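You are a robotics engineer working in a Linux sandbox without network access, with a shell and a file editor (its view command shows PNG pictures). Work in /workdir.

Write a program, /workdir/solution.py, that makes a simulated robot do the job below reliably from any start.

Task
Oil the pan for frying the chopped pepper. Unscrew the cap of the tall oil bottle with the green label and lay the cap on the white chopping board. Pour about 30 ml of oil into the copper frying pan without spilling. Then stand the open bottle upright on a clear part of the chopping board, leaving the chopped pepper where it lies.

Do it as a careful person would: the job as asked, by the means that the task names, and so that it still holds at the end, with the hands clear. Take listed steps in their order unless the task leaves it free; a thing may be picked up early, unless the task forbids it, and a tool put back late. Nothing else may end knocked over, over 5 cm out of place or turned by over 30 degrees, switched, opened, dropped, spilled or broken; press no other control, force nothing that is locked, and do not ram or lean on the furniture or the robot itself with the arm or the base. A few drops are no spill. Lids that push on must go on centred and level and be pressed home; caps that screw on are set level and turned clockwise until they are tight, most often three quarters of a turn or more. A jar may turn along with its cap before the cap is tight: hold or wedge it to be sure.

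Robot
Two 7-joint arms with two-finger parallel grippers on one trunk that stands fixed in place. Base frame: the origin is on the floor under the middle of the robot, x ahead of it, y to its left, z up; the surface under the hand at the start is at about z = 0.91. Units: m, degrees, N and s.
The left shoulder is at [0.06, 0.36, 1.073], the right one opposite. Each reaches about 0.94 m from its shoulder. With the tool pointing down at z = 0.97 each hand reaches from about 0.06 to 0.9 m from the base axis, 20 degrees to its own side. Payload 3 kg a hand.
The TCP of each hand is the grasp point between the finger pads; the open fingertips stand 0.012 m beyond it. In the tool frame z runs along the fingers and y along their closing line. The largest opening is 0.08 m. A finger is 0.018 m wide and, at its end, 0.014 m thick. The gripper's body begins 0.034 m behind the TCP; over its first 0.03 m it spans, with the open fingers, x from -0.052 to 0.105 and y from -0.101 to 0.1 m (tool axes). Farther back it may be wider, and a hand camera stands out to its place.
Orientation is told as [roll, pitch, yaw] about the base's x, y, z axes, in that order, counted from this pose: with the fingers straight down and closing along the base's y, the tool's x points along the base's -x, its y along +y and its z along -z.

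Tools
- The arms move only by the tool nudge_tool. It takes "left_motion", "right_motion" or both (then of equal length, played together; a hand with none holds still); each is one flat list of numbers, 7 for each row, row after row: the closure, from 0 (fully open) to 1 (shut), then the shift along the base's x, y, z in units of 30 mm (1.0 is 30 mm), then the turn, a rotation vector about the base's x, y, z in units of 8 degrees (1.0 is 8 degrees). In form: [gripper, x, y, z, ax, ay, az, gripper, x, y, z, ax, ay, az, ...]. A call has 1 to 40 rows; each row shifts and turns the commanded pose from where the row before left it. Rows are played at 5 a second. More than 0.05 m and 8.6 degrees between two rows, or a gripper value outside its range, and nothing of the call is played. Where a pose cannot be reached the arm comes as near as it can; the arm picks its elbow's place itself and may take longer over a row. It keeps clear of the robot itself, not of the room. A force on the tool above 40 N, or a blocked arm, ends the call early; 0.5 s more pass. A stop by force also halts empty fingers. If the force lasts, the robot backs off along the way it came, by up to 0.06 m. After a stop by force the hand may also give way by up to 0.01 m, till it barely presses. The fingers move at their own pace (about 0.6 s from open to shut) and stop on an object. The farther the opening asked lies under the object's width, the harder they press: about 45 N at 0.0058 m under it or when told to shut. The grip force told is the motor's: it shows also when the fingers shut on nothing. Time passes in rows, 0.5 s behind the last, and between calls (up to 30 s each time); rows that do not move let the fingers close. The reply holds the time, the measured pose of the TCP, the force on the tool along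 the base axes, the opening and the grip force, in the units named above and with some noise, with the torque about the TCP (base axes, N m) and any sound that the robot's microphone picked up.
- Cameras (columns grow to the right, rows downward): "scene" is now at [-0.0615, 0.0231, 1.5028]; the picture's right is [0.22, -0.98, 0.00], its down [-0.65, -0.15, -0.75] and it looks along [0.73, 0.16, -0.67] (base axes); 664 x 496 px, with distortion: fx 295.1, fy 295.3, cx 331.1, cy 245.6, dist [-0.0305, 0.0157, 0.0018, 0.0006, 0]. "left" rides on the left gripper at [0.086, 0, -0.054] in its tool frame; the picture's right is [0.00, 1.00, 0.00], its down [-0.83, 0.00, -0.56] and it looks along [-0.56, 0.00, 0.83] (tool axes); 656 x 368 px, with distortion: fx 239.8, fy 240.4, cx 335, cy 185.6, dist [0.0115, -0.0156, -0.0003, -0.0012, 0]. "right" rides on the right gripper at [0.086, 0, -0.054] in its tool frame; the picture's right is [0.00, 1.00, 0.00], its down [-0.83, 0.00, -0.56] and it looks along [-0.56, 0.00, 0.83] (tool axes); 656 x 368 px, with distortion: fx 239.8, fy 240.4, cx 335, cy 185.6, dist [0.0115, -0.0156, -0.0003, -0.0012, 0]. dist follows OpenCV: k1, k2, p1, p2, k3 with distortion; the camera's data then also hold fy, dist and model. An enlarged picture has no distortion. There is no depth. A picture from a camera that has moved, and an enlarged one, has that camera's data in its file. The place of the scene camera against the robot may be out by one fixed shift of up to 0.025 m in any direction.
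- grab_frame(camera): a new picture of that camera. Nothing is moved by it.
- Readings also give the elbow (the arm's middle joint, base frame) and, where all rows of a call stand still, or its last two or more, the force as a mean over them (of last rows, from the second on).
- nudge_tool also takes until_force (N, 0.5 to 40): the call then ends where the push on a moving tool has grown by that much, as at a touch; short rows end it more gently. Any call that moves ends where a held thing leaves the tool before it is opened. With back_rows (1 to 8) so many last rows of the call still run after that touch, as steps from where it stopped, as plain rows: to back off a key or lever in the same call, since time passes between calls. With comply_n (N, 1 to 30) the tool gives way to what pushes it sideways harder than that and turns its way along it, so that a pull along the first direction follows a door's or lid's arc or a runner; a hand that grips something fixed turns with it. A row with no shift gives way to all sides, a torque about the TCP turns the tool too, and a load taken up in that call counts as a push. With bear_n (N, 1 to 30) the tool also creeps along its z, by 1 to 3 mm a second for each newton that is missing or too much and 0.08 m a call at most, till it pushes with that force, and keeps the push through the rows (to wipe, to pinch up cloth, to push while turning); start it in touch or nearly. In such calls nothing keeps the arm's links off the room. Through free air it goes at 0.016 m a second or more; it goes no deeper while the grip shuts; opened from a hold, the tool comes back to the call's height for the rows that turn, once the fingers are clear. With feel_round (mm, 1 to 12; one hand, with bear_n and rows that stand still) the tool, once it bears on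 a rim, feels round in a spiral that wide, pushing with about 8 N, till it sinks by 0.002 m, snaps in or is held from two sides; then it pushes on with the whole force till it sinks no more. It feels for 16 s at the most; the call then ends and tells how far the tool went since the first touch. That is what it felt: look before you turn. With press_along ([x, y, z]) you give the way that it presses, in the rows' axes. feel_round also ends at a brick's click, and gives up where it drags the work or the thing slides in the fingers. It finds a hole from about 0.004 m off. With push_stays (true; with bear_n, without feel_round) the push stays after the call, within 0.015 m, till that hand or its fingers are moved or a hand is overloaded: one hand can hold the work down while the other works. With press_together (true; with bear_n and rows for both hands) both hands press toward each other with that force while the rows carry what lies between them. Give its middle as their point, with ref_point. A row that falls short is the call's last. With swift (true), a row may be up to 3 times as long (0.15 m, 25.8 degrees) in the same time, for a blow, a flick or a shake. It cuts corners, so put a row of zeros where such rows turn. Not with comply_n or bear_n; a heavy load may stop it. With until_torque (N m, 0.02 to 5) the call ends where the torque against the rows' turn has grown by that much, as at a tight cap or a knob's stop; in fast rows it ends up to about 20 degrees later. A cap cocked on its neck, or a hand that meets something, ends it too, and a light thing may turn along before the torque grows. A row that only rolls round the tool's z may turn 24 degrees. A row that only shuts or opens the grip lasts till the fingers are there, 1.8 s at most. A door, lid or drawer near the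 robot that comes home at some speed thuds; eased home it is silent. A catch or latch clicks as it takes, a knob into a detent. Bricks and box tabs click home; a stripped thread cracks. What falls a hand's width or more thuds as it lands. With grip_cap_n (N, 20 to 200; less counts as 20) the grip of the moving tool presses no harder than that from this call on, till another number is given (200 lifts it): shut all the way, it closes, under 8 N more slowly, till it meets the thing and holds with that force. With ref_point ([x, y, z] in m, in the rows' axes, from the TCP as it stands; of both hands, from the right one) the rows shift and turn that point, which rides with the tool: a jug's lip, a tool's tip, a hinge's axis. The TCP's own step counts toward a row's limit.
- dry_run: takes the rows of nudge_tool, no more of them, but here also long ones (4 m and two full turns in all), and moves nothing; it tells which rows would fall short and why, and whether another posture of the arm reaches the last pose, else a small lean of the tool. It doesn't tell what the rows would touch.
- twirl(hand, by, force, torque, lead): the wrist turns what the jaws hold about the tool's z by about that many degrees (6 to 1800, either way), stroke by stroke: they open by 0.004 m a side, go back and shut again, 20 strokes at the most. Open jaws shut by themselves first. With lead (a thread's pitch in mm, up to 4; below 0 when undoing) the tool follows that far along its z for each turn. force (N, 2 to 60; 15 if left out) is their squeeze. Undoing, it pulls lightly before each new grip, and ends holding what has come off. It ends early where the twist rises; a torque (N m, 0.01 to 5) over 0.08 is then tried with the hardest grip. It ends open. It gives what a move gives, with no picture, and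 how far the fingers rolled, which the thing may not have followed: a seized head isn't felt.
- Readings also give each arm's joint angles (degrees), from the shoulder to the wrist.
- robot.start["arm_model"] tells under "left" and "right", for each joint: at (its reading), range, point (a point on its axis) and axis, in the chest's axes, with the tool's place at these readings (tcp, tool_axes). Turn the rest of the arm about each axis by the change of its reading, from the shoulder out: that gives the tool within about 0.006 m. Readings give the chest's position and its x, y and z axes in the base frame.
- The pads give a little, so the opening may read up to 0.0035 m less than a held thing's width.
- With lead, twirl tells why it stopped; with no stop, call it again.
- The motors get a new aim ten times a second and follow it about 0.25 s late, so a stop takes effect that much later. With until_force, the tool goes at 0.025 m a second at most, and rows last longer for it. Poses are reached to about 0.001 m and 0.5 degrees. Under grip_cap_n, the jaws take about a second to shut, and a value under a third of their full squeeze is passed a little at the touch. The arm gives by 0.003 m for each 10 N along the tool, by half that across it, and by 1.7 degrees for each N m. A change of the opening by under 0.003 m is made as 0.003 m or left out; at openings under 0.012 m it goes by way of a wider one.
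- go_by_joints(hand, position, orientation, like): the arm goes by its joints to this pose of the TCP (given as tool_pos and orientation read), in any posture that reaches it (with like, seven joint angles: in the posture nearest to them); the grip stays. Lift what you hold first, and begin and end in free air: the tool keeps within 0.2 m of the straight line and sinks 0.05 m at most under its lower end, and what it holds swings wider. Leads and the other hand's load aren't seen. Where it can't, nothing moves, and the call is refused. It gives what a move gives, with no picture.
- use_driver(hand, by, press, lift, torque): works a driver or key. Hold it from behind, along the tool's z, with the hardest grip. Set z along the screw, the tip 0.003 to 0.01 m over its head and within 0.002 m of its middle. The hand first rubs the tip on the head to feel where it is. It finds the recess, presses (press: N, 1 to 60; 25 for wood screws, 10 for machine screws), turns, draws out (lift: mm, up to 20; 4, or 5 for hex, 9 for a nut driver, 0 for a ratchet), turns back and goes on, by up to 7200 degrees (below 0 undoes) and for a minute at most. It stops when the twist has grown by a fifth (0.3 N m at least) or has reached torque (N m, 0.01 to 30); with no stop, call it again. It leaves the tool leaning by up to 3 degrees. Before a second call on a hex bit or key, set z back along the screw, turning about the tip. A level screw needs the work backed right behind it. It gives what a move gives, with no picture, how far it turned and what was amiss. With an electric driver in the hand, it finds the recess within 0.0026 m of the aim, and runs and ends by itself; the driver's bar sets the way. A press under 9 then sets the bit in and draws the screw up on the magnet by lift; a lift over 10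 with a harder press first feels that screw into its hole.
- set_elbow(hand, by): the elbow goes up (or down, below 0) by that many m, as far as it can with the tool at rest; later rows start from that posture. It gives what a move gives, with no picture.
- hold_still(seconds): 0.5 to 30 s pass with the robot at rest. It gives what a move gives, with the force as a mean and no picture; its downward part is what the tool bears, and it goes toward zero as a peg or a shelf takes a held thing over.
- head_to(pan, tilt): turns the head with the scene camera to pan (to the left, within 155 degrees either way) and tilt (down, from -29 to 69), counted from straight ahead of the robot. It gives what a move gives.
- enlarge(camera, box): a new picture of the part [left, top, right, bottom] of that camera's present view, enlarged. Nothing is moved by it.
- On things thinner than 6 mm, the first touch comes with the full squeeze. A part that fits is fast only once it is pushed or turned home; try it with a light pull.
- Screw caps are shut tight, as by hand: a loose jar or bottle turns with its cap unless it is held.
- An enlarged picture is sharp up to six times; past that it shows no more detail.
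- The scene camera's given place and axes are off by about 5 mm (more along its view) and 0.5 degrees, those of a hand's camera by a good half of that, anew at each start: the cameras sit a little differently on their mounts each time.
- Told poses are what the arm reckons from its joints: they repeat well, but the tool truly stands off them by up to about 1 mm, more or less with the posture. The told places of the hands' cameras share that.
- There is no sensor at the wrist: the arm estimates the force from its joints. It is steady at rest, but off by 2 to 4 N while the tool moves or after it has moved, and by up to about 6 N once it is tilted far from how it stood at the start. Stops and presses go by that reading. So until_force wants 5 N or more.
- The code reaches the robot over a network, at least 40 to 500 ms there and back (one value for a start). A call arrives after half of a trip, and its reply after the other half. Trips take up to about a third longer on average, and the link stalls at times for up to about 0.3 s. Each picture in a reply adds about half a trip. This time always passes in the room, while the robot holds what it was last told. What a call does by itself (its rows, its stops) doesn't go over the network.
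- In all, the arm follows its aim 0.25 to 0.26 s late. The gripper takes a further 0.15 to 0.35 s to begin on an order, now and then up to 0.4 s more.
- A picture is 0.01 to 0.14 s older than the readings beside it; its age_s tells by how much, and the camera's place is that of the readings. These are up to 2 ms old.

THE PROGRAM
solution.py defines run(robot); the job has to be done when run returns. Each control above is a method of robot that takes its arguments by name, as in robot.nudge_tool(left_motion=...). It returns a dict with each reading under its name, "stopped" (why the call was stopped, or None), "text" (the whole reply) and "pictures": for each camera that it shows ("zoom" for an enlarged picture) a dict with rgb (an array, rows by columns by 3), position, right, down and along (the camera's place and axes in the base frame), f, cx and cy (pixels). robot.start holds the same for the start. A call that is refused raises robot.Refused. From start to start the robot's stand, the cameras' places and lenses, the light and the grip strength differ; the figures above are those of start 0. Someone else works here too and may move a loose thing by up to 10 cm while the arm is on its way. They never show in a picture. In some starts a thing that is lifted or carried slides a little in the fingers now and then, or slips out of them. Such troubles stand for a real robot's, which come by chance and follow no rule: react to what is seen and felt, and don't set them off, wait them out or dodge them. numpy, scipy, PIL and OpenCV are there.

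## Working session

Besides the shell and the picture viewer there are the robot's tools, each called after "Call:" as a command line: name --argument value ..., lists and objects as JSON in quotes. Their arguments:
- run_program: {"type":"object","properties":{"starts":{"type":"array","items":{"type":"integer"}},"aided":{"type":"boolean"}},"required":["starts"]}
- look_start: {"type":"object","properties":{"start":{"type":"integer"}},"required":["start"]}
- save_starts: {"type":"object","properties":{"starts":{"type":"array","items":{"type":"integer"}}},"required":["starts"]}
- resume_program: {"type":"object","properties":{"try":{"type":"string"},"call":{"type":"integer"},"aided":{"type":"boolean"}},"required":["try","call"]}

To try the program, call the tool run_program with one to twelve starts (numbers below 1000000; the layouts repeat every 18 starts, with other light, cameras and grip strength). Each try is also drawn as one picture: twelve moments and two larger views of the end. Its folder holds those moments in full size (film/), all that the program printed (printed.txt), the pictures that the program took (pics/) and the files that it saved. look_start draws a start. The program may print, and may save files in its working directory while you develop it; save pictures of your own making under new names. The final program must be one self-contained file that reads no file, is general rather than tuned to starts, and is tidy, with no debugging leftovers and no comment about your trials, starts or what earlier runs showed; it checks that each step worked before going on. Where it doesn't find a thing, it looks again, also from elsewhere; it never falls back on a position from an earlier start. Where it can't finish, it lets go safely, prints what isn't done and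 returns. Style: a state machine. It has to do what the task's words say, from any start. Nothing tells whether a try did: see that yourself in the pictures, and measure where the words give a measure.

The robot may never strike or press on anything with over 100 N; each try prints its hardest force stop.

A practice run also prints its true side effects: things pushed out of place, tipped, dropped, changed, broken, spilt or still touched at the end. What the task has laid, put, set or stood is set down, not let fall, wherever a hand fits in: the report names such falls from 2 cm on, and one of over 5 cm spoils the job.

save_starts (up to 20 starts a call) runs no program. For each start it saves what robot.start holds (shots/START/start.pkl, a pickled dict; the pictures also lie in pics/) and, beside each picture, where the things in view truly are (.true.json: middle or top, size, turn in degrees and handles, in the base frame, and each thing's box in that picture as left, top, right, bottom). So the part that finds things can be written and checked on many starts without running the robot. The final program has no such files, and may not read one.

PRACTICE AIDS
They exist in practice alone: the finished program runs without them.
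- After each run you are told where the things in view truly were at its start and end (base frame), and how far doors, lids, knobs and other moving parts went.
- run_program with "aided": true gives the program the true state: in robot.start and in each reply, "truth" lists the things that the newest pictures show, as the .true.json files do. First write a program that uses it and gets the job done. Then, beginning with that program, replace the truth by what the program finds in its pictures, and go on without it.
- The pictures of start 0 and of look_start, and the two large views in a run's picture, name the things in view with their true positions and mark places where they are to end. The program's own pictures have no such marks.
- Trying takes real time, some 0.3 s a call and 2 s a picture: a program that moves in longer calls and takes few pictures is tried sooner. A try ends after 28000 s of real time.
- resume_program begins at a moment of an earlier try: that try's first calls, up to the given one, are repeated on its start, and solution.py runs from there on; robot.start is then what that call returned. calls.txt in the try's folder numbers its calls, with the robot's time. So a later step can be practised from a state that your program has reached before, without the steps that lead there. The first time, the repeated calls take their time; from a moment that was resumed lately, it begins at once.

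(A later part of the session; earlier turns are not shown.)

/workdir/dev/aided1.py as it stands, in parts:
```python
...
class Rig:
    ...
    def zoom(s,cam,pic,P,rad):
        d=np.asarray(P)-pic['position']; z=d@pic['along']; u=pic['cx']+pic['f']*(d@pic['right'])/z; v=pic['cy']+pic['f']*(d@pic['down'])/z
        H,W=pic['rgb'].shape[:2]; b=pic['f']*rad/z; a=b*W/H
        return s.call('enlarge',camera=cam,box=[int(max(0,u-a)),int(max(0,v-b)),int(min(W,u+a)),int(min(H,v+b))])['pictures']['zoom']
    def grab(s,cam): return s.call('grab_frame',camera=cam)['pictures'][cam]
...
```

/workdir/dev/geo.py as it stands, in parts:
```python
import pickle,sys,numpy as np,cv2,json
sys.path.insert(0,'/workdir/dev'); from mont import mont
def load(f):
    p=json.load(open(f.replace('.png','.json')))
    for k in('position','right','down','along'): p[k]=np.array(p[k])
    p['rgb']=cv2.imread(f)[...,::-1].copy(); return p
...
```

View /tmp/m.png

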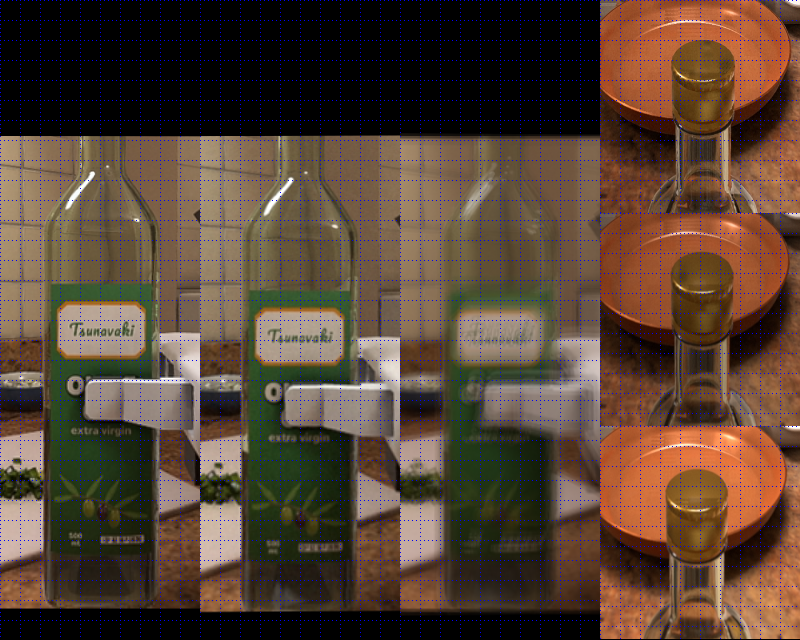

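```bash
cd /workdir; cat > dev/p1_see.py <<'E'
"""Oil the pan: unscrew the bottle, lay the cap on the board, pour 30 ml, stand the bottle on the board.

The right hand holds the bottle from the side, the left hand works the cap and looks at the board.
The scene camera follows the bottle by its label and gauges the oil by the size of the puddle.
"""
import itertools
from collections import Counter, namedtuple

import cv2
import numpy as np
from scipy import ndimage, optimize
from scipy.spatial.transform import Rotation

# Sizes of the things, in m. Heights on the bottle count from its foot.
COUNTER_Z = 0.91
BOTTLE_HALF, BOTTLE_HEIGHT = 0.031, 0.288
LABEL_HALF, LABEL_SPAN = 0.026, (0.031, 0.165)
PLAQUE_HALF, PLAQUE_SPAN = 0.0225, (0.127, 0.157)
CAP_RADIUS, CAP_HEIGHT, COLLAR_HEIGHT, CAP_TOP = 0.0165, 0.020, 0.008, 0.291
PAN_RADIUS, PAN_FLOOR_RADIUS = 0.149, 0.102
PAN_RIM_Z, PAN_FLOOR_Z = COUNTER_Z + 0.043, COUNTER_Z + 0.005
BOARD_HALF, BOARD_Z = np.array([0.132, 0.195]), COUNTER_Z + 0.009
OIL_FILM = 0.00225

WORK_CENTRE, WORK_HALF = np.array([0.65, 0.05]), 0.65
UP = np.array([0.0, 0.0, 1.0])


# ---------------------------------------------------------------- geometry

def heading(degrees):
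    return np.array([np.cos(np.radians(degrees)), np.sin(np.radians(degrees)), 0.0])


def azimuth(vector):
    return float(np.degrees(np.arctan2(vector[1], vector[0])))


def at_height(point, z):
    return np.array([point[0], point[1], z])


def apart(a, b):
    """Distance in the horizontal plane; a may hold many points."""
    return np.linalg.norm(np.asarray(a)[..., :2] - np.asarray(b)[:2], axis=-1)


def turn(axis, degrees):
    return Rotation.from_rotvec(np.asarray(axis, float) * degrees, degrees=True).as_matrix()


def side_axes(facing, tilt=0.0):
    """Axes of the bottle and of the hand round it: x up the bottle, z along the fingers, label toward -y."""
    ahead = heading(facing)
    return np.column_stack([UP, np.cross(ahead, UP), ahead]) @ turn([0, -1, 0], tilt)


def down_axes(yaw, lean=0.0):
    """Axes of a hand that points down, or leans outward from there."""
    return turn(UP, yaw) @ turn([0, -1, 0], lean) @ np.diag([-1.0, 1.0, -1.0])


# ---------------------------------------------------------------- pictures

def project(pic, points):
    offset = np.asarray(points) - pic["position"]
    depth = np.maximum(offset @ pic["along"], 1e-3)
    x, y = offset @ pic["right"] / depth, offset @ pic["down"] / depth
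    if pic.get("dist") is not None:
        k1, k2, p1, p2, k3 = pic["dist"]
        r2 = np.minimum(x * x + y * y, 3.0)
        gain = 1 + r2 * (k1 + r2 * (k2 + r2 * k3))
        x, y = (x * gain + 2 * p1 * x * y + p2 * (r2 + 2 * x * x),
                y * gain + 2 * p2 * x * y + p1 * (r2 + 2 * y * y))
    return np.stack([pic["cx"] + pic["f"] * x, pic["cy"] + pic.get("fy", pic["f"]) * y], -1)


def sample(pic, layer, points):
    """Values of a layer of the picture at points in the room; zero outside the picture."""
    pixels = project(pic, points)
    return ndimage.map_coordinates(layer, [pixels[..., 1], pixels[..., 0]], order=1)


def plan_grid(centre, half, step, z):
    """A level square grid of points; its rows run along x and its columns along y."""
    span = np.arange(-round(half / step), round(half / step) + 1) * step
    x, y = np.meshgrid(centre[0] + span, centre[1] + span, indexing="ij")
    return np.stack([x, y, np.full_like(x, z)], -1)


def log_colours(pic, blur=0.8):
    smooth = cv2.GaussianBlur(pic["rgb"].astype(np.float32), (0, 0), blur)
    return cv2.split(np.log(smooth + 4))


def ramp(values, low, high):
    return np.clip((values - low) / (high - low), 0, 1)


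def greenness(pic):
    red, green, blue = log_colours(pic)
    return ramp(green - red, -0.05, 0.30) * ramp(green - blue, 0.05, 0.25)


def goldness(pic):
    red, green, blue = log_colours(pic)
    return ramp(1.6 * green - 0.6 * red - blue, 0.35, 0.75) * ramp(red - green, -0.05, 0.10)


def whiteness(pic):
    red, green, blue = log_colours(pic)
    return ramp(blue - red, -0.62, -0.38) * ramp(blue - np.median(green), -0.35, 0.05)


def correlation(values, pattern):
    """How well the last axis of values follows the pattern, from -1 to 1."""
    pattern = (pattern - pattern.mean()) / pattern.std()
    return values @ pattern / len(pattern) / (values.std(-1) + 0.05)


def climb(score, start, steps):
    """The nearest maximum of score, and its value."""
    steps = np.asarray(steps, float)
    simplex = np.vstack([np.zeros(len(steps)), np.eye(len(steps))])
    best = optimize.minimize(lambda k: -score(start + k * steps), simplex[0], method="Nelder-Mead",
                             options={"initial_simplex": simplex, "xatol": 0.02, "fatol": 1e-4})
    return start + best.x * steps, -best.fun


def peak(scores):
    return np.unravel_index(np.argmax(scores), scores.shape)


# ---------------------------------------------------------------- the bottle

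def label_pattern(step, margin):
    """Points on and round the label, in the bottle's axes, and which of them are green."""
    side, up = np.meshgrid(np.arange(-LABEL_HALF - margin + step / 2, LABEL_HALF + margin, step),
                           np.arange(LABEL_SPAN[0] - margin + step / 2, LABEL_SPAN[1] + margin, step))
    sheet = (abs(side) < LABEL_HALF) & (up > LABEL_SPAN[0]) & (up < LABEL_SPAN[1])
    plaque = (abs(side) < PLAQUE_HALF) & (up > PLAQUE_SPAN[0]) & (up < PLAQUE_SPAN[1])
    lettering = (abs(side) < 0.02) & (up > 0.085) & (up < 0.121)
    points = np.stack([up, np.full_like(up, -BOTTLE_HALF), side], -1)
    return points[~lettering], (sheet & ~plaque)[~lettering].astype(float)


ROUGH_LABEL, FINE_LABEL = label_pattern(0.0087, 0.0174), label_pattern(0.002, 0.006)


def label_match(pic, green, foot, axes, pattern=FINE_LABEL):
    """How well the picture shows the label of a bottle in this pose; foot may hold many places."""
    points, is_green = pattern
    return correlation(sample(pic, green, np.asarray(foot)[..., None, :] + points @ axes.T), is_green)


def spot_bottle(pic):
    """Rough foot of the standing bottle anywhere on the counter, or None."""
    green = greenness(pic)
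    feet = plan_grid(WORK_CENTRE, WORK_HALF, 0.008, COUNTER_Z).reshape(-1, 3)
    feet = feet[sample(pic, green, feet + [-BOTTLE_HALF, 0, 0.075]) > 0.3]
    if not len(feet):
        return None
    scores = label_match(pic, green, feet, side_axes(90), ROUGH_LABEL)
    return feet[np.argmax(scores)] if scores.max() > 0.3 else None


def fit_standing_bottle(pic, near, facings):
    """Foot and facing of the bottle that stands near a place, or None."""
    green = greenness(pic)
    feet = plan_grid(near, 0.036, 0.004, near[2]).reshape(-1, 3)
    scores = np.array([label_match(pic, green, feet, side_axes(f), ROUGH_LABEL) for f in facings])
    starts = [np.r_[feet[np.argmax(row), :2], f] for row, f in zip(scores, facings)]
    fits = [climb(lambda q: label_match(pic, green, at_height(q, near[2]), side_axes(q[2])), start,
                  [0.003, 0.003, 4]) for start in starts]
    best, score = max(fits, key=lambda fit: fit[1])
    return (at_height(best, near[2]), best[2]) if score > 0.5 else None


def fit_camera_shift(pic, foot, seen_foot, facing):
    """What to add to the camera's place so that it shows the label on the bottle's known foot."""
    green = greenness(pic)
    ray = seen_foot + 0.1 * UP - pic["position"]
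    basis = np.column_stack([pic["right"], pic["down"], ray / np.linalg.norm(ray)])
    best, _ = climb(lambda q: label_match(pic, green, seen_foot + basis @ q[:3], side_axes(q[3])),
                    np.r_[0.0, 0.0, 0.0, facing], [0.002, 0.002, 0.015, 2])
    return foot - (seen_foot + basis @ best[:3]), best[3]


class Hold(namedtuple("Hold", "height gap lean")):
    """How the bottle sits in the fingers: the TCP's height on it, its axis beyond the TCP, its lean outward."""

    def bottle_pose(self, tool_position, tool_axes):
        axes = tool_axes @ turn([0, -1, 0], self.lean)
        return tool_position + axes @ [-self.height, 0, self.gap], axes

    def tool_pose(self, foot, axes):
        return foot - axes @ [-self.height, 0, self.gap], axes @ turn([0, 1, 0], self.lean)


def fit_hold(pic, tool_pose, last):
    """How the bottle now sits in the fingers, or None if its label is not there."""
    green = greenness(pic)

    def match(q, pattern=FINE_LABEL):
        return label_match(pic, green, *Hold(*q).bottle_pose(*tool_pose), pattern)

    candidates = itertools.product(np.arange(0.09, 0.22, 0.005), np.arange(-0.005, 0.026, 0.006),
                                   range(-25, 26, 5))
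    rough = max(candidates, key=lambda q: match(q, ROUGH_LABEL))
    fits = [climb(match, np.array(start, float), [0.003, 0.002, 2]) for start in (rough, last)]
    best, score = max(fits, key=lambda fit: fit[1])
    return Hold(*best) if score > 0.4 else None


# ---------------------------------------------------------------- the cap

def fit_cap(pic, near, height, reach):
    """Middle of the top of an upright gold cylinder of the cap's width within reach of a place, or None."""
    gold = goldness(pic)
    ring = np.array([heading(a) for a in range(0, 360, 10)])
    sight = pic["position"] - near
    stretch = at_height(sight, 0) * height / (sight[2] + height)
    ends = np.where((ring @ stretch > 0)[:, None], -height * UP, 0.0)

    def outline(offsets):
        points = np.vstack([ends + ring * (CAP_RADIUS + offset) for offset in offsets])
        return points, np.repeat(np.array(offsets) < 0, len(ring)).astype(float)

    def match(top, pattern):
        return correlation(sample(pic, gold, top[..., None, :] + pattern[0]), pattern[1])

    tops = plan_grid(near, reach, 0.003, near[2]).reshape(-1, 3)
    tops = tops[sample(pic, gold, tops) > 0.2]
    if not len(tops):
        return None
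    rough = tops[np.argmax(match(tops, outline([-0.013, -0.008, -0.003, 0.003, 0.006, 0.009])))]
    fine = outline([-0.004, -0.0025, -0.0015, -0.0005, 0.0005, 0.0015, 0.0025, 0.004])
    best, score = climb(lambda q: match(at_height(q, near[2]), fine), rough[:2], [0.002, 0.002])
    return at_height(best, near[2]) if score > 0.4 else None


# ---------------------------------------------------------------- the pan and the oil in it

def fit_pan(pic, near, reach):
    """Middle of the pan's rim: a circle of its size, bright and orange inside, or None."""
    step = 0.002
    grid = plan_grid(near, reach + PAN_RADIUS + 0.01, step, PAN_RIM_Z)
    red, _, blue = log_colours(pic)
    seen = sample(pic, np.ones_like(red), grid) > 0.99
    plan = cv2.GaussianBlur(sample(pic, 2 * red - blue, grid), (0, 0), 1.0)
    slopes = np.gradient(plan) * ndimage.binary_erosion(seen, iterations=5)
    slopes = slopes / (np.hypot(*slopes) + 0.02)
    kernel = plan_grid((0, 0), PAN_RADIUS + 0.01, step, 0)
    radius = np.maximum(apart(kernel, (0, 0)), step)
    rim = np.exp(-0.5 * ((radius - PAN_RADIUS) / 0.002) ** 2)
    scores = sum(cv2.filter2D(slopes[i].astype(float), -1, -kernel[..., i] / radius * rim / rim.sum(),
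                              borderType=cv2.BORDER_CONSTANT) for i in (0, 1))
    orange = cv2.blur(sample(pic, red - blue, grid), (90, 90))
    scores[(orange < 0.6) | (apart(grid, near) > reach)] = 0
    return grid[peak(scores)] if scores.max() > 0.25 else None


class Gauge:
    """Oil in the pan: it lies as a film of even depth, and takes the blue out of the copper under it."""
    STEP = 0.001

    def __init__(self, dry_pic, pan):
        self.grid = plan_grid(pan, PAN_FLOOR_RADIUS, self.STEP, PAN_FLOOR_Z)
        radius = apart(self.grid, pan)
        self.floor = radius < PAN_FLOOR_RADIUS - 0.004
        self.edge = self.floor & (radius > PAN_FLOOR_RADIUS - 0.014)
        self.middle = radius < 0.045
        self.dry = self.yellowness(dry_pic)

    def yellowness(self, pic):
        red, _, blue = log_colours(pic, 1.5)
        return sample(pic, red - blue, self.grid)

    def puddle(self, wet):
        wet = cv2.morphologyEx((wet & self.floor).astype(np.uint8), cv2.MORPH_OPEN, np.ones((7, 7), np.uint8))
        parts, _ = ndimage.label(ndimage.binary_fill_holes(wet))
        return np.isin(parts, parts[self.middle]) & (parts > 0)

    def millilitres(self, pic):
        change = self.yellowness(pic) - self.dry
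        change -= np.clip(np.median(change[self.edge]), -0.1, 0.1)
        core = self.puddle(change > 0.2)
        if not core.any():
            return 0.0
        area = self.puddle(change > np.median(change[core]) / 2).sum() * self.STEP ** 2
        return float(area * OIL_FILM * 1e6)


# ---------------------------------------------------------------- the board

class Board(namedtuple("Board", "centre yaw")):
    def local(self, points):
        return (points - self.centre) @ turn(UP, self.yaw)

    def world(self, local):
        return self.centre + turn(UP, self.yaw) @ local

    def inset(self, points):
        """How far points lie inside the board's edge."""
        return (BOARD_HALF - abs(self.local(points)[..., :2])).min(-1)


def fit_board(pic, near, reach):
    """The white rectangle with the green pepper on it, or None."""
    step = 0.005
    grid = plan_grid(near, reach + 0.26, step, BOARD_Z)
    white, green = whiteness(pic), greenness(pic)
    plan = sample(pic, white, grid)
    pepper = cv2.blur(sample(pic, green, grid), (30, 30)) > 0.02
    kernel = plan_grid((0, 0), 0.26, step, 0)
    fits = []
    for yaw in range(-90, 90, 4):
        inset = Board(np.zeros(3), yaw).inset(kernel)
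        inside, outside = (inset > 0) & (inset < 0.04), (inset < 0) & (inset > -0.02)
        scores = cv2.filter2D(plan, -1, inside / inside.sum() - outside / outside.sum(),
                              borderType=cv2.BORDER_CONSTANT)
        scores[~pepper | (apart(grid, near) > reach)] = 0
        fits.append((scores.max(), *grid[peak(scores)][:2], yaw))
    score, *rough = max(fits)
    if score < 0.45:
        return None
    points = plan_grid((0, 0), 0.21, 0.003, 0).reshape(-1, 3)
    inset = Board(np.zeros(3), 0).inset(points)
    points, inside = points[abs(inset) < 0.008], (inset[abs(inset) < 0.008] > 0).astype(float)
    best, _ = climb(lambda q: correlation(sample(pic, white, at_height(q, BOARD_Z) + points @ turn(UP, q[2]).T),
                                          inside), np.array(rough), [0.004, 0.004, 2])
    return Board(at_height(best, BOARD_Z), best[2])


def free_room(pic, board):
    """Points on the board, and for each the distance to the nearest thing, hole, edge or unseen part."""
    step = 0.0015
    grid = plan_grid(board.centre, 0.24, step, BOARD_Z)
    blue = sample(pic, log_colours(pic)[2], grid)
    specks = cv2.morphologyEx(blue, cv2.MORPH_BLACKHAT, np.ones((9, 9), np.uint8)) > 0.3
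    bare = (sample(pic, whiteness(pic), grid) > 0.3) & ~specks & (board.inset(grid) > 0)
    return grid, ndimage.distance_transform_edt(bare) * step
E
cat > dev/t_see.py <<'E'
import sys,time,glob; sys.path.insert(0,'/workdir/dev')
import pickle,json,numpy as np
src=open('/workdir/dev/p1_see.py').read()
import re
src=re.sub(r'    return (.*) if (score|scores\.max\(\)) > ',r'    SC.append(\2)\n    return \1 if \2 > ',src).replace('    if score < 0.45:','    SC.append(score)\n    if score < 0.45:')
SC=[]; exec(src)
np.set_printoptions(precision=1,suppress=True,linewidth=200)
def stats(n,a):
    a=np.array(a,float); print(n,len(a),'mean',a.mean(0),'sd',a.std(0),'min',a.min(0),'max',a.max(0))
def shots():
    for s in range(38):
        d=pickle.load(open(f'/workdir/shots/{s}/start.pkl','rb')); T={t['name']:t for t in json.load(open(f'/workdir/shots/{s}/pics/000_scene.true.json'))['things']}
        yield s,d['pictures'],T
def logs(pat='0[01][09]_start*'):
    for f in sorted(glob.glob(f'/workdir/runs/{pat}/log.pkl')):
        L=pickle.load(open(f,'rb')); yield f.split('/')[3],L,{e['tag']:e for e in L}
E
cat > /tmp/f.py <<'E'
exec(open('/workdir/dev/t_see.py').read())
A={k:[] for k in('spot','panL','board','t')}
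for s,P,T in shots():
    b=np.array(T['olive oil bottle']['centre']); pan=np.array(T['frying pan']['centre'])-[0,.097,0]; bd=np.array(T['chopping board']['top'])
    t0=time.time(); f=spot_bottle(P['scene']); A['spot'].append([*(f-b)[:2]*1e3,SC[-1]*100]); t1=time.time()
    p=fit_pan(P['left'],WORK_CENTRE,.5); t2=time.time()
    if p is None: print(s,'no pan',SC[-1])
    else: A['panL'].append([*(p-pan)[:2]*1e3,SC[-1]*100])
    B=fit_board(P['left'],WORK_CENTRE,.45); t3=time.time()
    if B is None: print(s,'no board',SC[-1])
    else: A['board'].append([*(B.centre-bd)[:2]*1e3,B.yaw,SC[-1]*100])
    A['t'].append([t1-t0,t2-t1,t3-t2])
for k,v in A.items(): stats(k,v)
A={k:[] for k in('top','left','shift','pan0','pan1')}
for n,L,D in logs():
    B='olive oil bottle'; e=D['label0']; b=np.array(e['T'][B]['centre']); b[2]=.91
    f0=spot_bottle(D['scene']['pic']); f,fa=fit_standing_bottle(e['pic'],f0,range(50,131,20)); sc=SC[-1]
    sh,fa2=fit_camera_shift(e['pic'],b,f,fa); A['shift'].append([*sh*1e3,fa,fa2,sc*100])
    cal=lambda p: dict(p,position=p['position']+sh)
    pan=np.array(e['T']['frying pan']['centre'])-[0,.097,0]
    p=fit_pan(cal(D['scene']['pic']),WORK_CENTRE,.5); A['pan0'].append([*(p-pan)[:2]*1e3,SC[-1]*100])
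    p=fit_pan(cal(D['pan0']['pic']),p,.05); A['pan1'].append([*(p-pan)[:2]*1e3,SC[-1]*100])
    top=np.array(D['top']['T']['lid']['centre'])+.01*UP; c=fit_cap(D['top']['pic'],top+[.02,.01,0],.028,.05); A['top'].append([*(c-top)[:2]*1e3,SC[-1]*100])
    if 'capA' in D:
        top=np.array(D['capA']['T']['lid']['centre'])+.01*UP; cs=[fit_cap(D[k]['pic'],top+[.004,.003,0],.028,.02) for k in('capA','capB')]; Rs=[D[k]['left'][1] for k in('capA','capB')]
        er=np.linalg.solve((Rs[0]-Rs[1])[:2,:2],(cs[0]-cs[1])[:2]); c=cs[0][:2]-Rs[0][:2,:2]@er
        A['left'].append([*(c-top[:2])*1e3,*er*1e3,SC[-2]*100,SC[-1]*100])
    o=''
    for k in('label1','label2','label3','label4','label5','label6','label7'):
        if k not in D: continue
        e=D[k]; t=e['T'][B]
        if k=='label1': f,fa=fit_standing_bottle(cal(e['pic']),b,[90]); o+=f' {(f-b)[:2]*1e3}'; continue
        t0=time.time(); H=fit_hold(cal(e['pic']),e['right'],(.112,.005,0)); dt=time.time()-t0
        if H is None: o+=f' {k} None {SC[-1]:.2f}'; continue
        ft,ax=H.bottle_pose(*e['right']); er=e['right'][1].T@(ft+.144*ax[:,0]-t['centre'])*1e3
        o+=f' |{er[0]:.0f},{er[2]:.0f} {H.lean:.1f} s{SC[-1]:.2f}'
    print(n,o)
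for k,v in A.items(): stats(k,v)
print(dt)
E
python3 /tmp/f.py
```

```text
1 no board 0.11246663
2 no board 0.10492097
4 no board 0.111619234
6 no board 0.11405592
8 no board 0.09945302
12 no board 0.40127707
17 no board 0.10665453
20 no board 0.11937338
21 no board 0.09926663
22 no board 0.10711748
23 no board 0.1173794
24 no board 0.0
26 no board 0.10068443
27 no board 0.0
31 no board 0.10158426
32 no board 0.101401076
33 no board 0.11841535
34 no board 0.10612395
spot 38 mean [19.1 -1.  75.5] sd [10.3  8.6  3.9] min [  3.  -16.   62.9] max [51.  16.  82.6]
panL 38 mean [ 35.3 -40.9  71.1] sd [104.  157.6  15.8] min [  -3.  -628.    25.8] max [447.   94.   84.5]
board 20 mean [-5.3 25.4  2.2 70.9] sd [6.7 4.1 0.5 5.2] min [-13.1  13.    1.3  60.5] max [ 7.3 33.4  2.8 79.9]
t 38 mean [0.  0.1 0.3] sd [0. 0. 0.] min [0.  0.1 0.3] max [0.  0.2 0.3]
009_start1  [-0.1 -0. ] |1,-1 -0.0 s0.74 |1,-0 0.0 s0.71 |0,1 -0.4 s0.70 |0,-0 0.7 s0.60 |-0,1 -0.4 s0.70 |1,-1 0.0 s0.71Traceback (most recent call last):
  File "/tmp/f.py", line 23, in <module>
    top=np.array(D['top']['T']['lid']['centre'])+.01*UP; c=fit_cap(D['top']['pic'],top+[.02,.01,0],.028,.05); A['top'].append([*(c-top)[:2]*1e3,SC[-1]*100])
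                                                                                                                                 ~^~~~
TypeError: unsupported operand type(s) for -: 'NoneType' and 'float'
```

```bash
cd /workdir; ls; ls dev runs; cat dev/p1_see.py
```

```text
dev
pics
runs
shots
solution.py
start0
dev:
aided1.py
geo.py
kin.py
lib0.py
mont.py
p1_see.py
t_see.py

runs:
002_start0
003_start0
004_start0
005_start0
006_start0
007_start0
009_start1
009_start2
009_start3
009_start4
009_start5
009_start6
010_start10
010_start11
010_start12
010_start13
010_start14
010_start7
010_start8
010_start9
"""Oil the pan: unscrew the bottle, lay the cap on the board, pour 30 ml, stand the bottle on the board.

The right hand holds the bottle from the side, the left hand works the cap and looks at the board.
The scene camera follows the bottle by its label and gauges the oil by the size of the puddle.
"""
import itertools
from collections import Counter, namedtuple

import cv2
import numpy as np
from scipy import ndimage, optimize
from scipy.spatial.transform import Rotation

# Sizes of the things, in m. Heights on the bottle count from its foot.
COUNTER_Z = 0.91
BOTTLE_HALF, BOTTLE_HEIGHT = 0.031, 0.288
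LABEL_HALF, LABEL_SPAN = 0.026, (0.031, 0.165)
PLAQUE_HALF, PLAQUE_SPAN = 0.0225, (0.127, 0.157)
CAP_RADIUS, CAP_HEIGHT, COLLAR_HEIGHT, CAP_TOP = 0.0165, 0.020, 0.008, 0.291
PAN_RADIUS, PAN_FLOOR_RADIUS = 0.149, 0.102
PAN_RIM_Z, PAN_FLOOR_Z = COUNTER_Z + 0.043, COUNTER_Z + 0.005
BOARD_HALF, BOARD_Z = np.array([0.132, 0.195]), COUNTER_Z + 0.009
OIL_FILM = 0.00225

WORK_CENTRE, WORK_HALF = np.array([0.65, 0.05]), 0.65
UP = np.array([0.0, 0.0, 1.0])


# ---------------------------------------------------------------- geometry

def heading(degrees):
    return np.array([np.cos(np.radians(degrees)), np.sin(np.radians(degrees)), 0.0])


def azimuth(vector):
    return float(np.degrees(np.arctan2(vector[1], vector[0])))


def at_height(point, z):
    return np.array([point[0], point[1], z])


def apart(a, b):
    """Distance in the horizontal plane; a may hold many points."""
    return np.linalg.norm(np.asarray(a)[..., :2] - np.asarray(b)[:2], axis=-1)


def turn(axis, degrees):
    return Rotation.from_rotvec(np.asarray(axis, float) * degrees, degrees=True).as_matrix()


def side_axes(facing, tilt=0.0):
    """Axes of the bottle and of the hand round it: x up the bottle, z along the fingers, label toward -y."""
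    ahead = heading(facing)
    return np.column_stack([UP, np.cross(ahead, UP), ahead]) @ turn([0, -1, 0], tilt)


def down_axes(yaw, lean=0.0):
    """Axes of a hand that points down, or leans outward from there."""
    return turn(UP, yaw) @ turn([0, -1, 0], lean) @ np.diag([-1.0, 1.0, -1.0])


# ---------------------------------------------------------------- pictures

def project(pic, points):
    offset = np.asarray(points) - pic["position"]
    depth = np.maximum(offset @ pic["along"], 1e-3)
    x, y = offset @ pic["right"] / depth, offset @ pic["down"] / depth
    if pic.get("dist") is not None:
        k1, k2, p1, p2, k3 = pic["dist"]
        r2 = np.minimum(x * x + y * y, 3.0)
        gain = 1 + r2 * (k1 + r2 * (k2 + r2 * k3))
        x, y = (x * gain + 2 * p1 * x * y + p2 * (r2 + 2 * x * x),
                y * gain + 2 * p2 * x * y + p1 * (r2 + 2 * y * y))
    return np.stack([pic["cx"] + pic["f"] * x, pic["cy"] + pic.get("fy", pic["f"]) * y], -1)


def sample(pic, layer, points):
    """Values of a layer of the picture at points in the room; zero outside the picture."""
    pixels = project(pic, points)
    return ndimage.map_coordinates(layer, [pixels[..., 1], pixels[..., 0]], order=1)


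def plan_grid(centre, half, step, z):
    """A level square grid of points; its rows run along x and its columns along y."""
    span = np.arange(-round(half / step), round(half / step) + 1) * step
    x, y = np.meshgrid(centre[0] + span, centre[1] + span, indexing="ij")
    return np.stack([x, y, np.full_like(x, z)], -1)


def log_colours(pic, blur=0.8):
    smooth = cv2.GaussianBlur(pic["rgb"].astype(np.float32), (0, 0), blur)
    return cv2.split(np.log(smooth + 4))


def ramp(values, low, high):
    return np.clip((values - low) / (high - low), 0, 1)


def greenness(pic):
    red, green, blue = log_colours(pic)
    return ramp(green - red, -0.05, 0.30) * ramp(green - blue, 0.05, 0.25)


def goldness(pic):
    red, green, blue = log_colours(pic)
    return ramp(1.6 * green - 0.6 * red - blue, 0.35, 0.75) * ramp(red - green, -0.05, 0.10)


def whiteness(pic):
    red, green, blue = log_colours(pic)
    return ramp(blue - red, -0.62, -0.38) * ramp(blue - np.median(green), -0.35, 0.05)


def correlation(values, pattern):
    """How well the last axis of values follows the pattern, from -1 to 1."""
    pattern = (pattern - pattern.mean()) / pattern.std()
    return values @ pattern / len(pattern) / (values.std(-1) + 0.05)


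def climb(score, start, steps):
    """The nearest maximum of score, and its value."""
    steps = np.asarray(steps, float)
    simplex = np.vstack([np.zeros(len(steps)), np.eye(len(steps))])
    best = optimize.minimize(lambda k: -score(start + k * steps), simplex[0], method="Nelder-Mead",
                             options={"initial_simplex": simplex, "xatol": 0.02, "fatol": 1e-4})
    return start + best.x * steps, -best.fun


def peak(scores):
    return np.unravel_index(np.argmax(scores), scores.shape)


# ---------------------------------------------------------------- the bottle

def label_pattern(step, margin):
    """Points on and round the label, in the bottle's axes, and which of them are green."""
    side, up = np.meshgrid(np.arange(-LABEL_HALF - margin + step / 2, LABEL_HALF + margin, step),
                           np.arange(LABEL_SPAN[0] - margin + step / 2, LABEL_SPAN[1] + margin, step))
    sheet = (abs(side) < LABEL_HALF) & (up > LABEL_SPAN[0]) & (up < LABEL_SPAN[1])
    plaque = (abs(side) < PLAQUE_HALF) & (up > PLAQUE_SPAN[0]) & (up < PLAQUE_SPAN[1])
    lettering = (abs(side) < 0.02) & (up > 0.085) & (up < 0.121)
    points = np.stack([up, np.full_like(up, -BOTTLE_HALF), side], -1)
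    return points[~lettering], (sheet & ~plaque)[~lettering].astype(float)


ROUGH_LABEL, FINE_LABEL = label_pattern(0.0087, 0.0174), label_pattern(0.002, 0.006)


def label_match(pic, green, foot, axes, pattern=FINE_LABEL):
    """How well the picture shows the label of a bottle in this pose; foot may hold many places."""
    points, is_green = pattern
    return correlation(sample(pic, green, np.asarray(foot)[..., None, :] + points @ axes.T), is_green)


def spot_bottle(pic):
    """Rough foot of the standing bottle anywhere on the counter, or None."""
    green = greenness(pic)
    feet = plan_grid(WORK_CENTRE, WORK_HALF, 0.008, COUNTER_Z).reshape(-1, 3)
    feet = feet[sample(pic, green, feet + [-BOTTLE_HALF, 0, 0.075]) > 0.3]
    if not len(feet):
        return None
    scores = label_match(pic, green, feet, side_axes(90), ROUGH_LABEL)
    return feet[np.argmax(scores)] if scores.max() > 0.3 else None


def fit_standing_bottle(pic, near, facings):
    """Foot and facing of the bottle that stands near a place, or None."""
    green = greenness(pic)
    feet = plan_grid(near, 0.036, 0.004, near[2]).reshape(-1, 3)
    scores = np.array([label_match(pic, green, feet, side_axes(f), ROUGH_LABEL) for f in facings])
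    starts = [np.r_[feet[np.argmax(row), :2], f] for row, f in zip(scores, facings)]
    fits = [climb(lambda q: label_match(pic, green, at_height(q, near[2]), side_axes(q[2])), start,
                  [0.003, 0.003, 4]) for start in starts]
    best, score = max(fits, key=lambda fit: fit[1])
    return (at_height(best, near[2]), best[2]) if score > 0.5 else None


def fit_camera_shift(pic, foot, seen_foot, facing):
    """What to add to the camera's place so that it shows the label on the bottle's known foot."""
    green = greenness(pic)
    ray = seen_foot + 0.1 * UP - pic["position"]
    basis = np.column_stack([pic["right"], pic["down"], ray / np.linalg.norm(ray)])
    best, _ = climb(lambda q: label_match(pic, green, seen_foot + basis @ q[:3], side_axes(q[3])),
                    np.r_[0.0, 0.0, 0.0, facing], [0.002, 0.002, 0.015, 2])
    return foot - (seen_foot + basis @ best[:3]), best[3]


class Hold(namedtuple("Hold", "height gap lean")):
    """How the bottle sits in the fingers: the TCP's height on it, its axis beyond the TCP, its lean outward."""

    def bottle_pose(self, tool_position, tool_axes):
        axes = tool_axes @ turn([0, -1, 0], self.lean)
        return tool_position + axes @ [-self.height, 0, self.gap], axes

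    def tool_pose(self, foot, axes):
        return foot - axes @ [-self.height, 0, self.gap], axes @ turn([0, 1, 0], self.lean)


def fit_hold(pic, tool_pose, last):
    """How the bottle now sits in the fingers, or None if its label is not there."""
    green = greenness(pic)

    def match(q, pattern=FINE_LABEL):
        return label_match(pic, green, *Hold(*q).bottle_pose(*tool_pose), pattern)

    candidates = itertools.product(np.arange(0.09, 0.22, 0.005), np.arange(-0.005, 0.026, 0.006),
                                   range(-25, 26, 5))
    rough = max(candidates, key=lambda q: match(q, ROUGH_LABEL))
    fits = [climb(match, np.array(start, float), [0.003, 0.002, 2]) for start in (rough, last)]
    best, score = max(fits, key=lambda fit: fit[1])
    return Hold(*best) if score > 0.4 else None


# ---------------------------------------------------------------- the cap

def fit_cap(pic, near, height, reach):
    """Middle of the top of an upright gold cylinder of the cap's width within reach of a place, or None."""
    gold = goldness(pic)
    ring = np.array([heading(a) for a in range(0, 360, 10)])
    sight = pic["position"] - near
    stretch = at_height(sight, 0) * height / (sight[2] + height)
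    ends = np.where((ring @ stretch > 0)[:, None], -height * UP, 0.0)

    def outline(offsets):
        points = np.vstack([ends + ring * (CAP_RADIUS + offset) for offset in offsets])
        return points, np.repeat(np.array(offsets) < 0, len(ring)).astype(float)

    def match(top, pattern):
        return correlation(sample(pic, gold, top[..., None, :] + pattern[0]), pattern[1])

    tops = plan_grid(near, reach, 0.003, near[2]).reshape(-1, 3)
    tops = tops[sample(pic, gold, tops) > 0.2]
    if not len(tops):
        return None
    rough = tops[np.argmax(match(tops, outline([-0.013, -0.008, -0.003, 0.003, 0.006, 0.009])))]
    fine = outline([-0.004, -0.0025, -0.0015, -0.0005, 0.0005, 0.0015, 0.0025, 0.004])
    best, score = climb(lambda q: match(at_height(q, near[2]), fine), rough[:2], [0.002, 0.002])
    return at_height(best, near[2]) if score > 0.4 else None


# ---------------------------------------------------------------- the pan and the oil in it

def fit_pan(pic, near, reach):
    """Middle of the pan's rim: a circle of its size, bright and orange inside, or None."""
    step = 0.002
    grid = plan_grid(near, reach + PAN_RADIUS + 0.01, step, PAN_RIM_Z)
    red, _, blue = log_colours(pic)
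    seen = sample(pic, np.ones_like(red), grid) > 0.99
    plan = cv2.GaussianBlur(sample(pic, 2 * red - blue, grid), (0, 0), 1.0)
    slopes = np.gradient(plan) * ndimage.binary_erosion(seen, iterations=5)
    slopes = slopes / (np.hypot(*slopes) + 0.02)
    kernel = plan_grid((0, 0), PAN_RADIUS + 0.01, step, 0)
    radius = np.maximum(apart(kernel, (0, 0)), step)
    rim = np.exp(-0.5 * ((radius - PAN_RADIUS) / 0.002) ** 2)
    scores = sum(cv2.filter2D(slopes[i].astype(float), -1, -kernel[..., i] / radius * rim / rim.sum(),
                              borderType=cv2.BORDER_CONSTANT) for i in (0, 1))
    orange = cv2.blur(sample(pic, red - blue, grid), (90, 90))
    scores[(orange < 0.6) | (apart(grid, near) > reach)] = 0
    return grid[peak(scores)] if scores.max() > 0.25 else None


class Gauge:
    """Oil in the pan: it lies as a film of even depth, and takes the blue out of the copper under it."""
    STEP = 0.001

    def __init__(self, dry_pic, pan):
        self.grid = plan_grid(pan, PAN_FLOOR_RADIUS, self.STEP, PAN_FLOOR_Z)
        radius = apart(self.grid, pan)
        self.floor = radius < PAN_FLOOR_RADIUS - 0.004
        self.edge = self.floor & (radius > PAN_FLOOR_RADIUS - 0.014)
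        self.middle = radius < 0.045
        self.dry = self.yellowness(dry_pic)

    def yellowness(self, pic):
        red, _, blue = log_colours(pic, 1.5)
        return sample(pic, red - blue, self.grid)

    def puddle(self, wet):
        wet = cv2.morphologyEx((wet & self.floor).astype(np.uint8), cv2.MORPH_OPEN, np.ones((7, 7), np.uint8))
        parts, _ = ndimage.label(ndimage.binary_fill_holes(wet))
        return np.isin(parts, parts[self.middle]) & (parts > 0)

    def millilitres(self, pic):
        change = self.yellowness(pic) - self.dry
        change -= np.clip(np.median(change[self.edge]), -0.1, 0.1)
        core = self.puddle(change > 0.2)
        if not core.any():
            return 0.0
        area = self.puddle(change > np.median(change[core]) / 2).sum() * self.STEP ** 2
        return float(area * OIL_FILM * 1e6)


# ---------------------------------------------------------------- the board

class Board(namedtuple("Board", "centre yaw")):
    def local(self, points):
        return (points - self.centre) @ turn(UP, self.yaw)

    def world(self, local):
        return self.centre + turn(UP, self.yaw) @ local

    def inset(self, points):
        """How far points lie inside the board's edge."""
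        return (BOARD_HALF - abs(self.local(points)[..., :2])).min(-1)


def fit_board(pic, near, reach):
    """The white rectangle with the green pepper on it, or None."""
    step = 0.005
    grid = plan_grid(near, reach + 0.26, step, BOARD_Z)
    white, green = whiteness(pic), greenness(pic)
    plan = sample(pic, white, grid)
    pepper = cv2.blur(sample(pic, green, grid), (30, 30)) > 0.02
    kernel = plan_grid((0, 0), 0.26, step, 0)
    fits = []
    for yaw in range(-90, 90, 4):
        inset = Board(np.zeros(3), yaw).inset(kernel)
        inside, outside = (inset > 0) & (inset < 0.04), (inset < 0) & (inset > -0.02)
        scores = cv2.filter2D(plan, -1, inside / inside.sum() - outside / outside.sum(),
                              borderType=cv2.BORDER_CONSTANT)
        scores[~pepper | (apart(grid, near) > reach)] = 0
        fits.append((scores.max(), *grid[peak(scores)][:2], yaw))
    score, *rough = max(fits)
    if score < 0.45:
        return None
    points = plan_grid((0, 0), 0.21, 0.003, 0).reshape(-1, 3)
    inset = Board(np.zeros(3), 0).inset(points)
    points, inside = points[abs(inset) < 0.008], (inset[abs(inset) < 0.008] > 0).astype(float)
    best, _ = climb(lambda q: correlation(sample(pic, white, at_height(q, BOARD_Z) + points @ turn(UP, q[2]).T),
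                                          inside), np.array(rough), [0.004, 0.004, 2])
    return Board(at_height(best, BOARD_Z), best[2])


def free_room(pic, board):
    """Points on the board, and for each the distance to the nearest thing, hole, edge or unseen part."""
    step = 0.0015
    grid = plan_grid(board.centre, 0.24, step, BOARD_Z)
    blue = sample(pic, log_colours(pic)[2], grid)
    specks = cv2.morphologyEx(blue, cv2.MORPH_BLACKHAT, np.ones((9, 9), np.uint8)) > 0.3
    bare = (sample(pic, whiteness(pic), grid) > 0.3) & ~specks & (board.inset(grid) > 0)
    return grid, ndimage.distance_transform_edt(bare) * step
```

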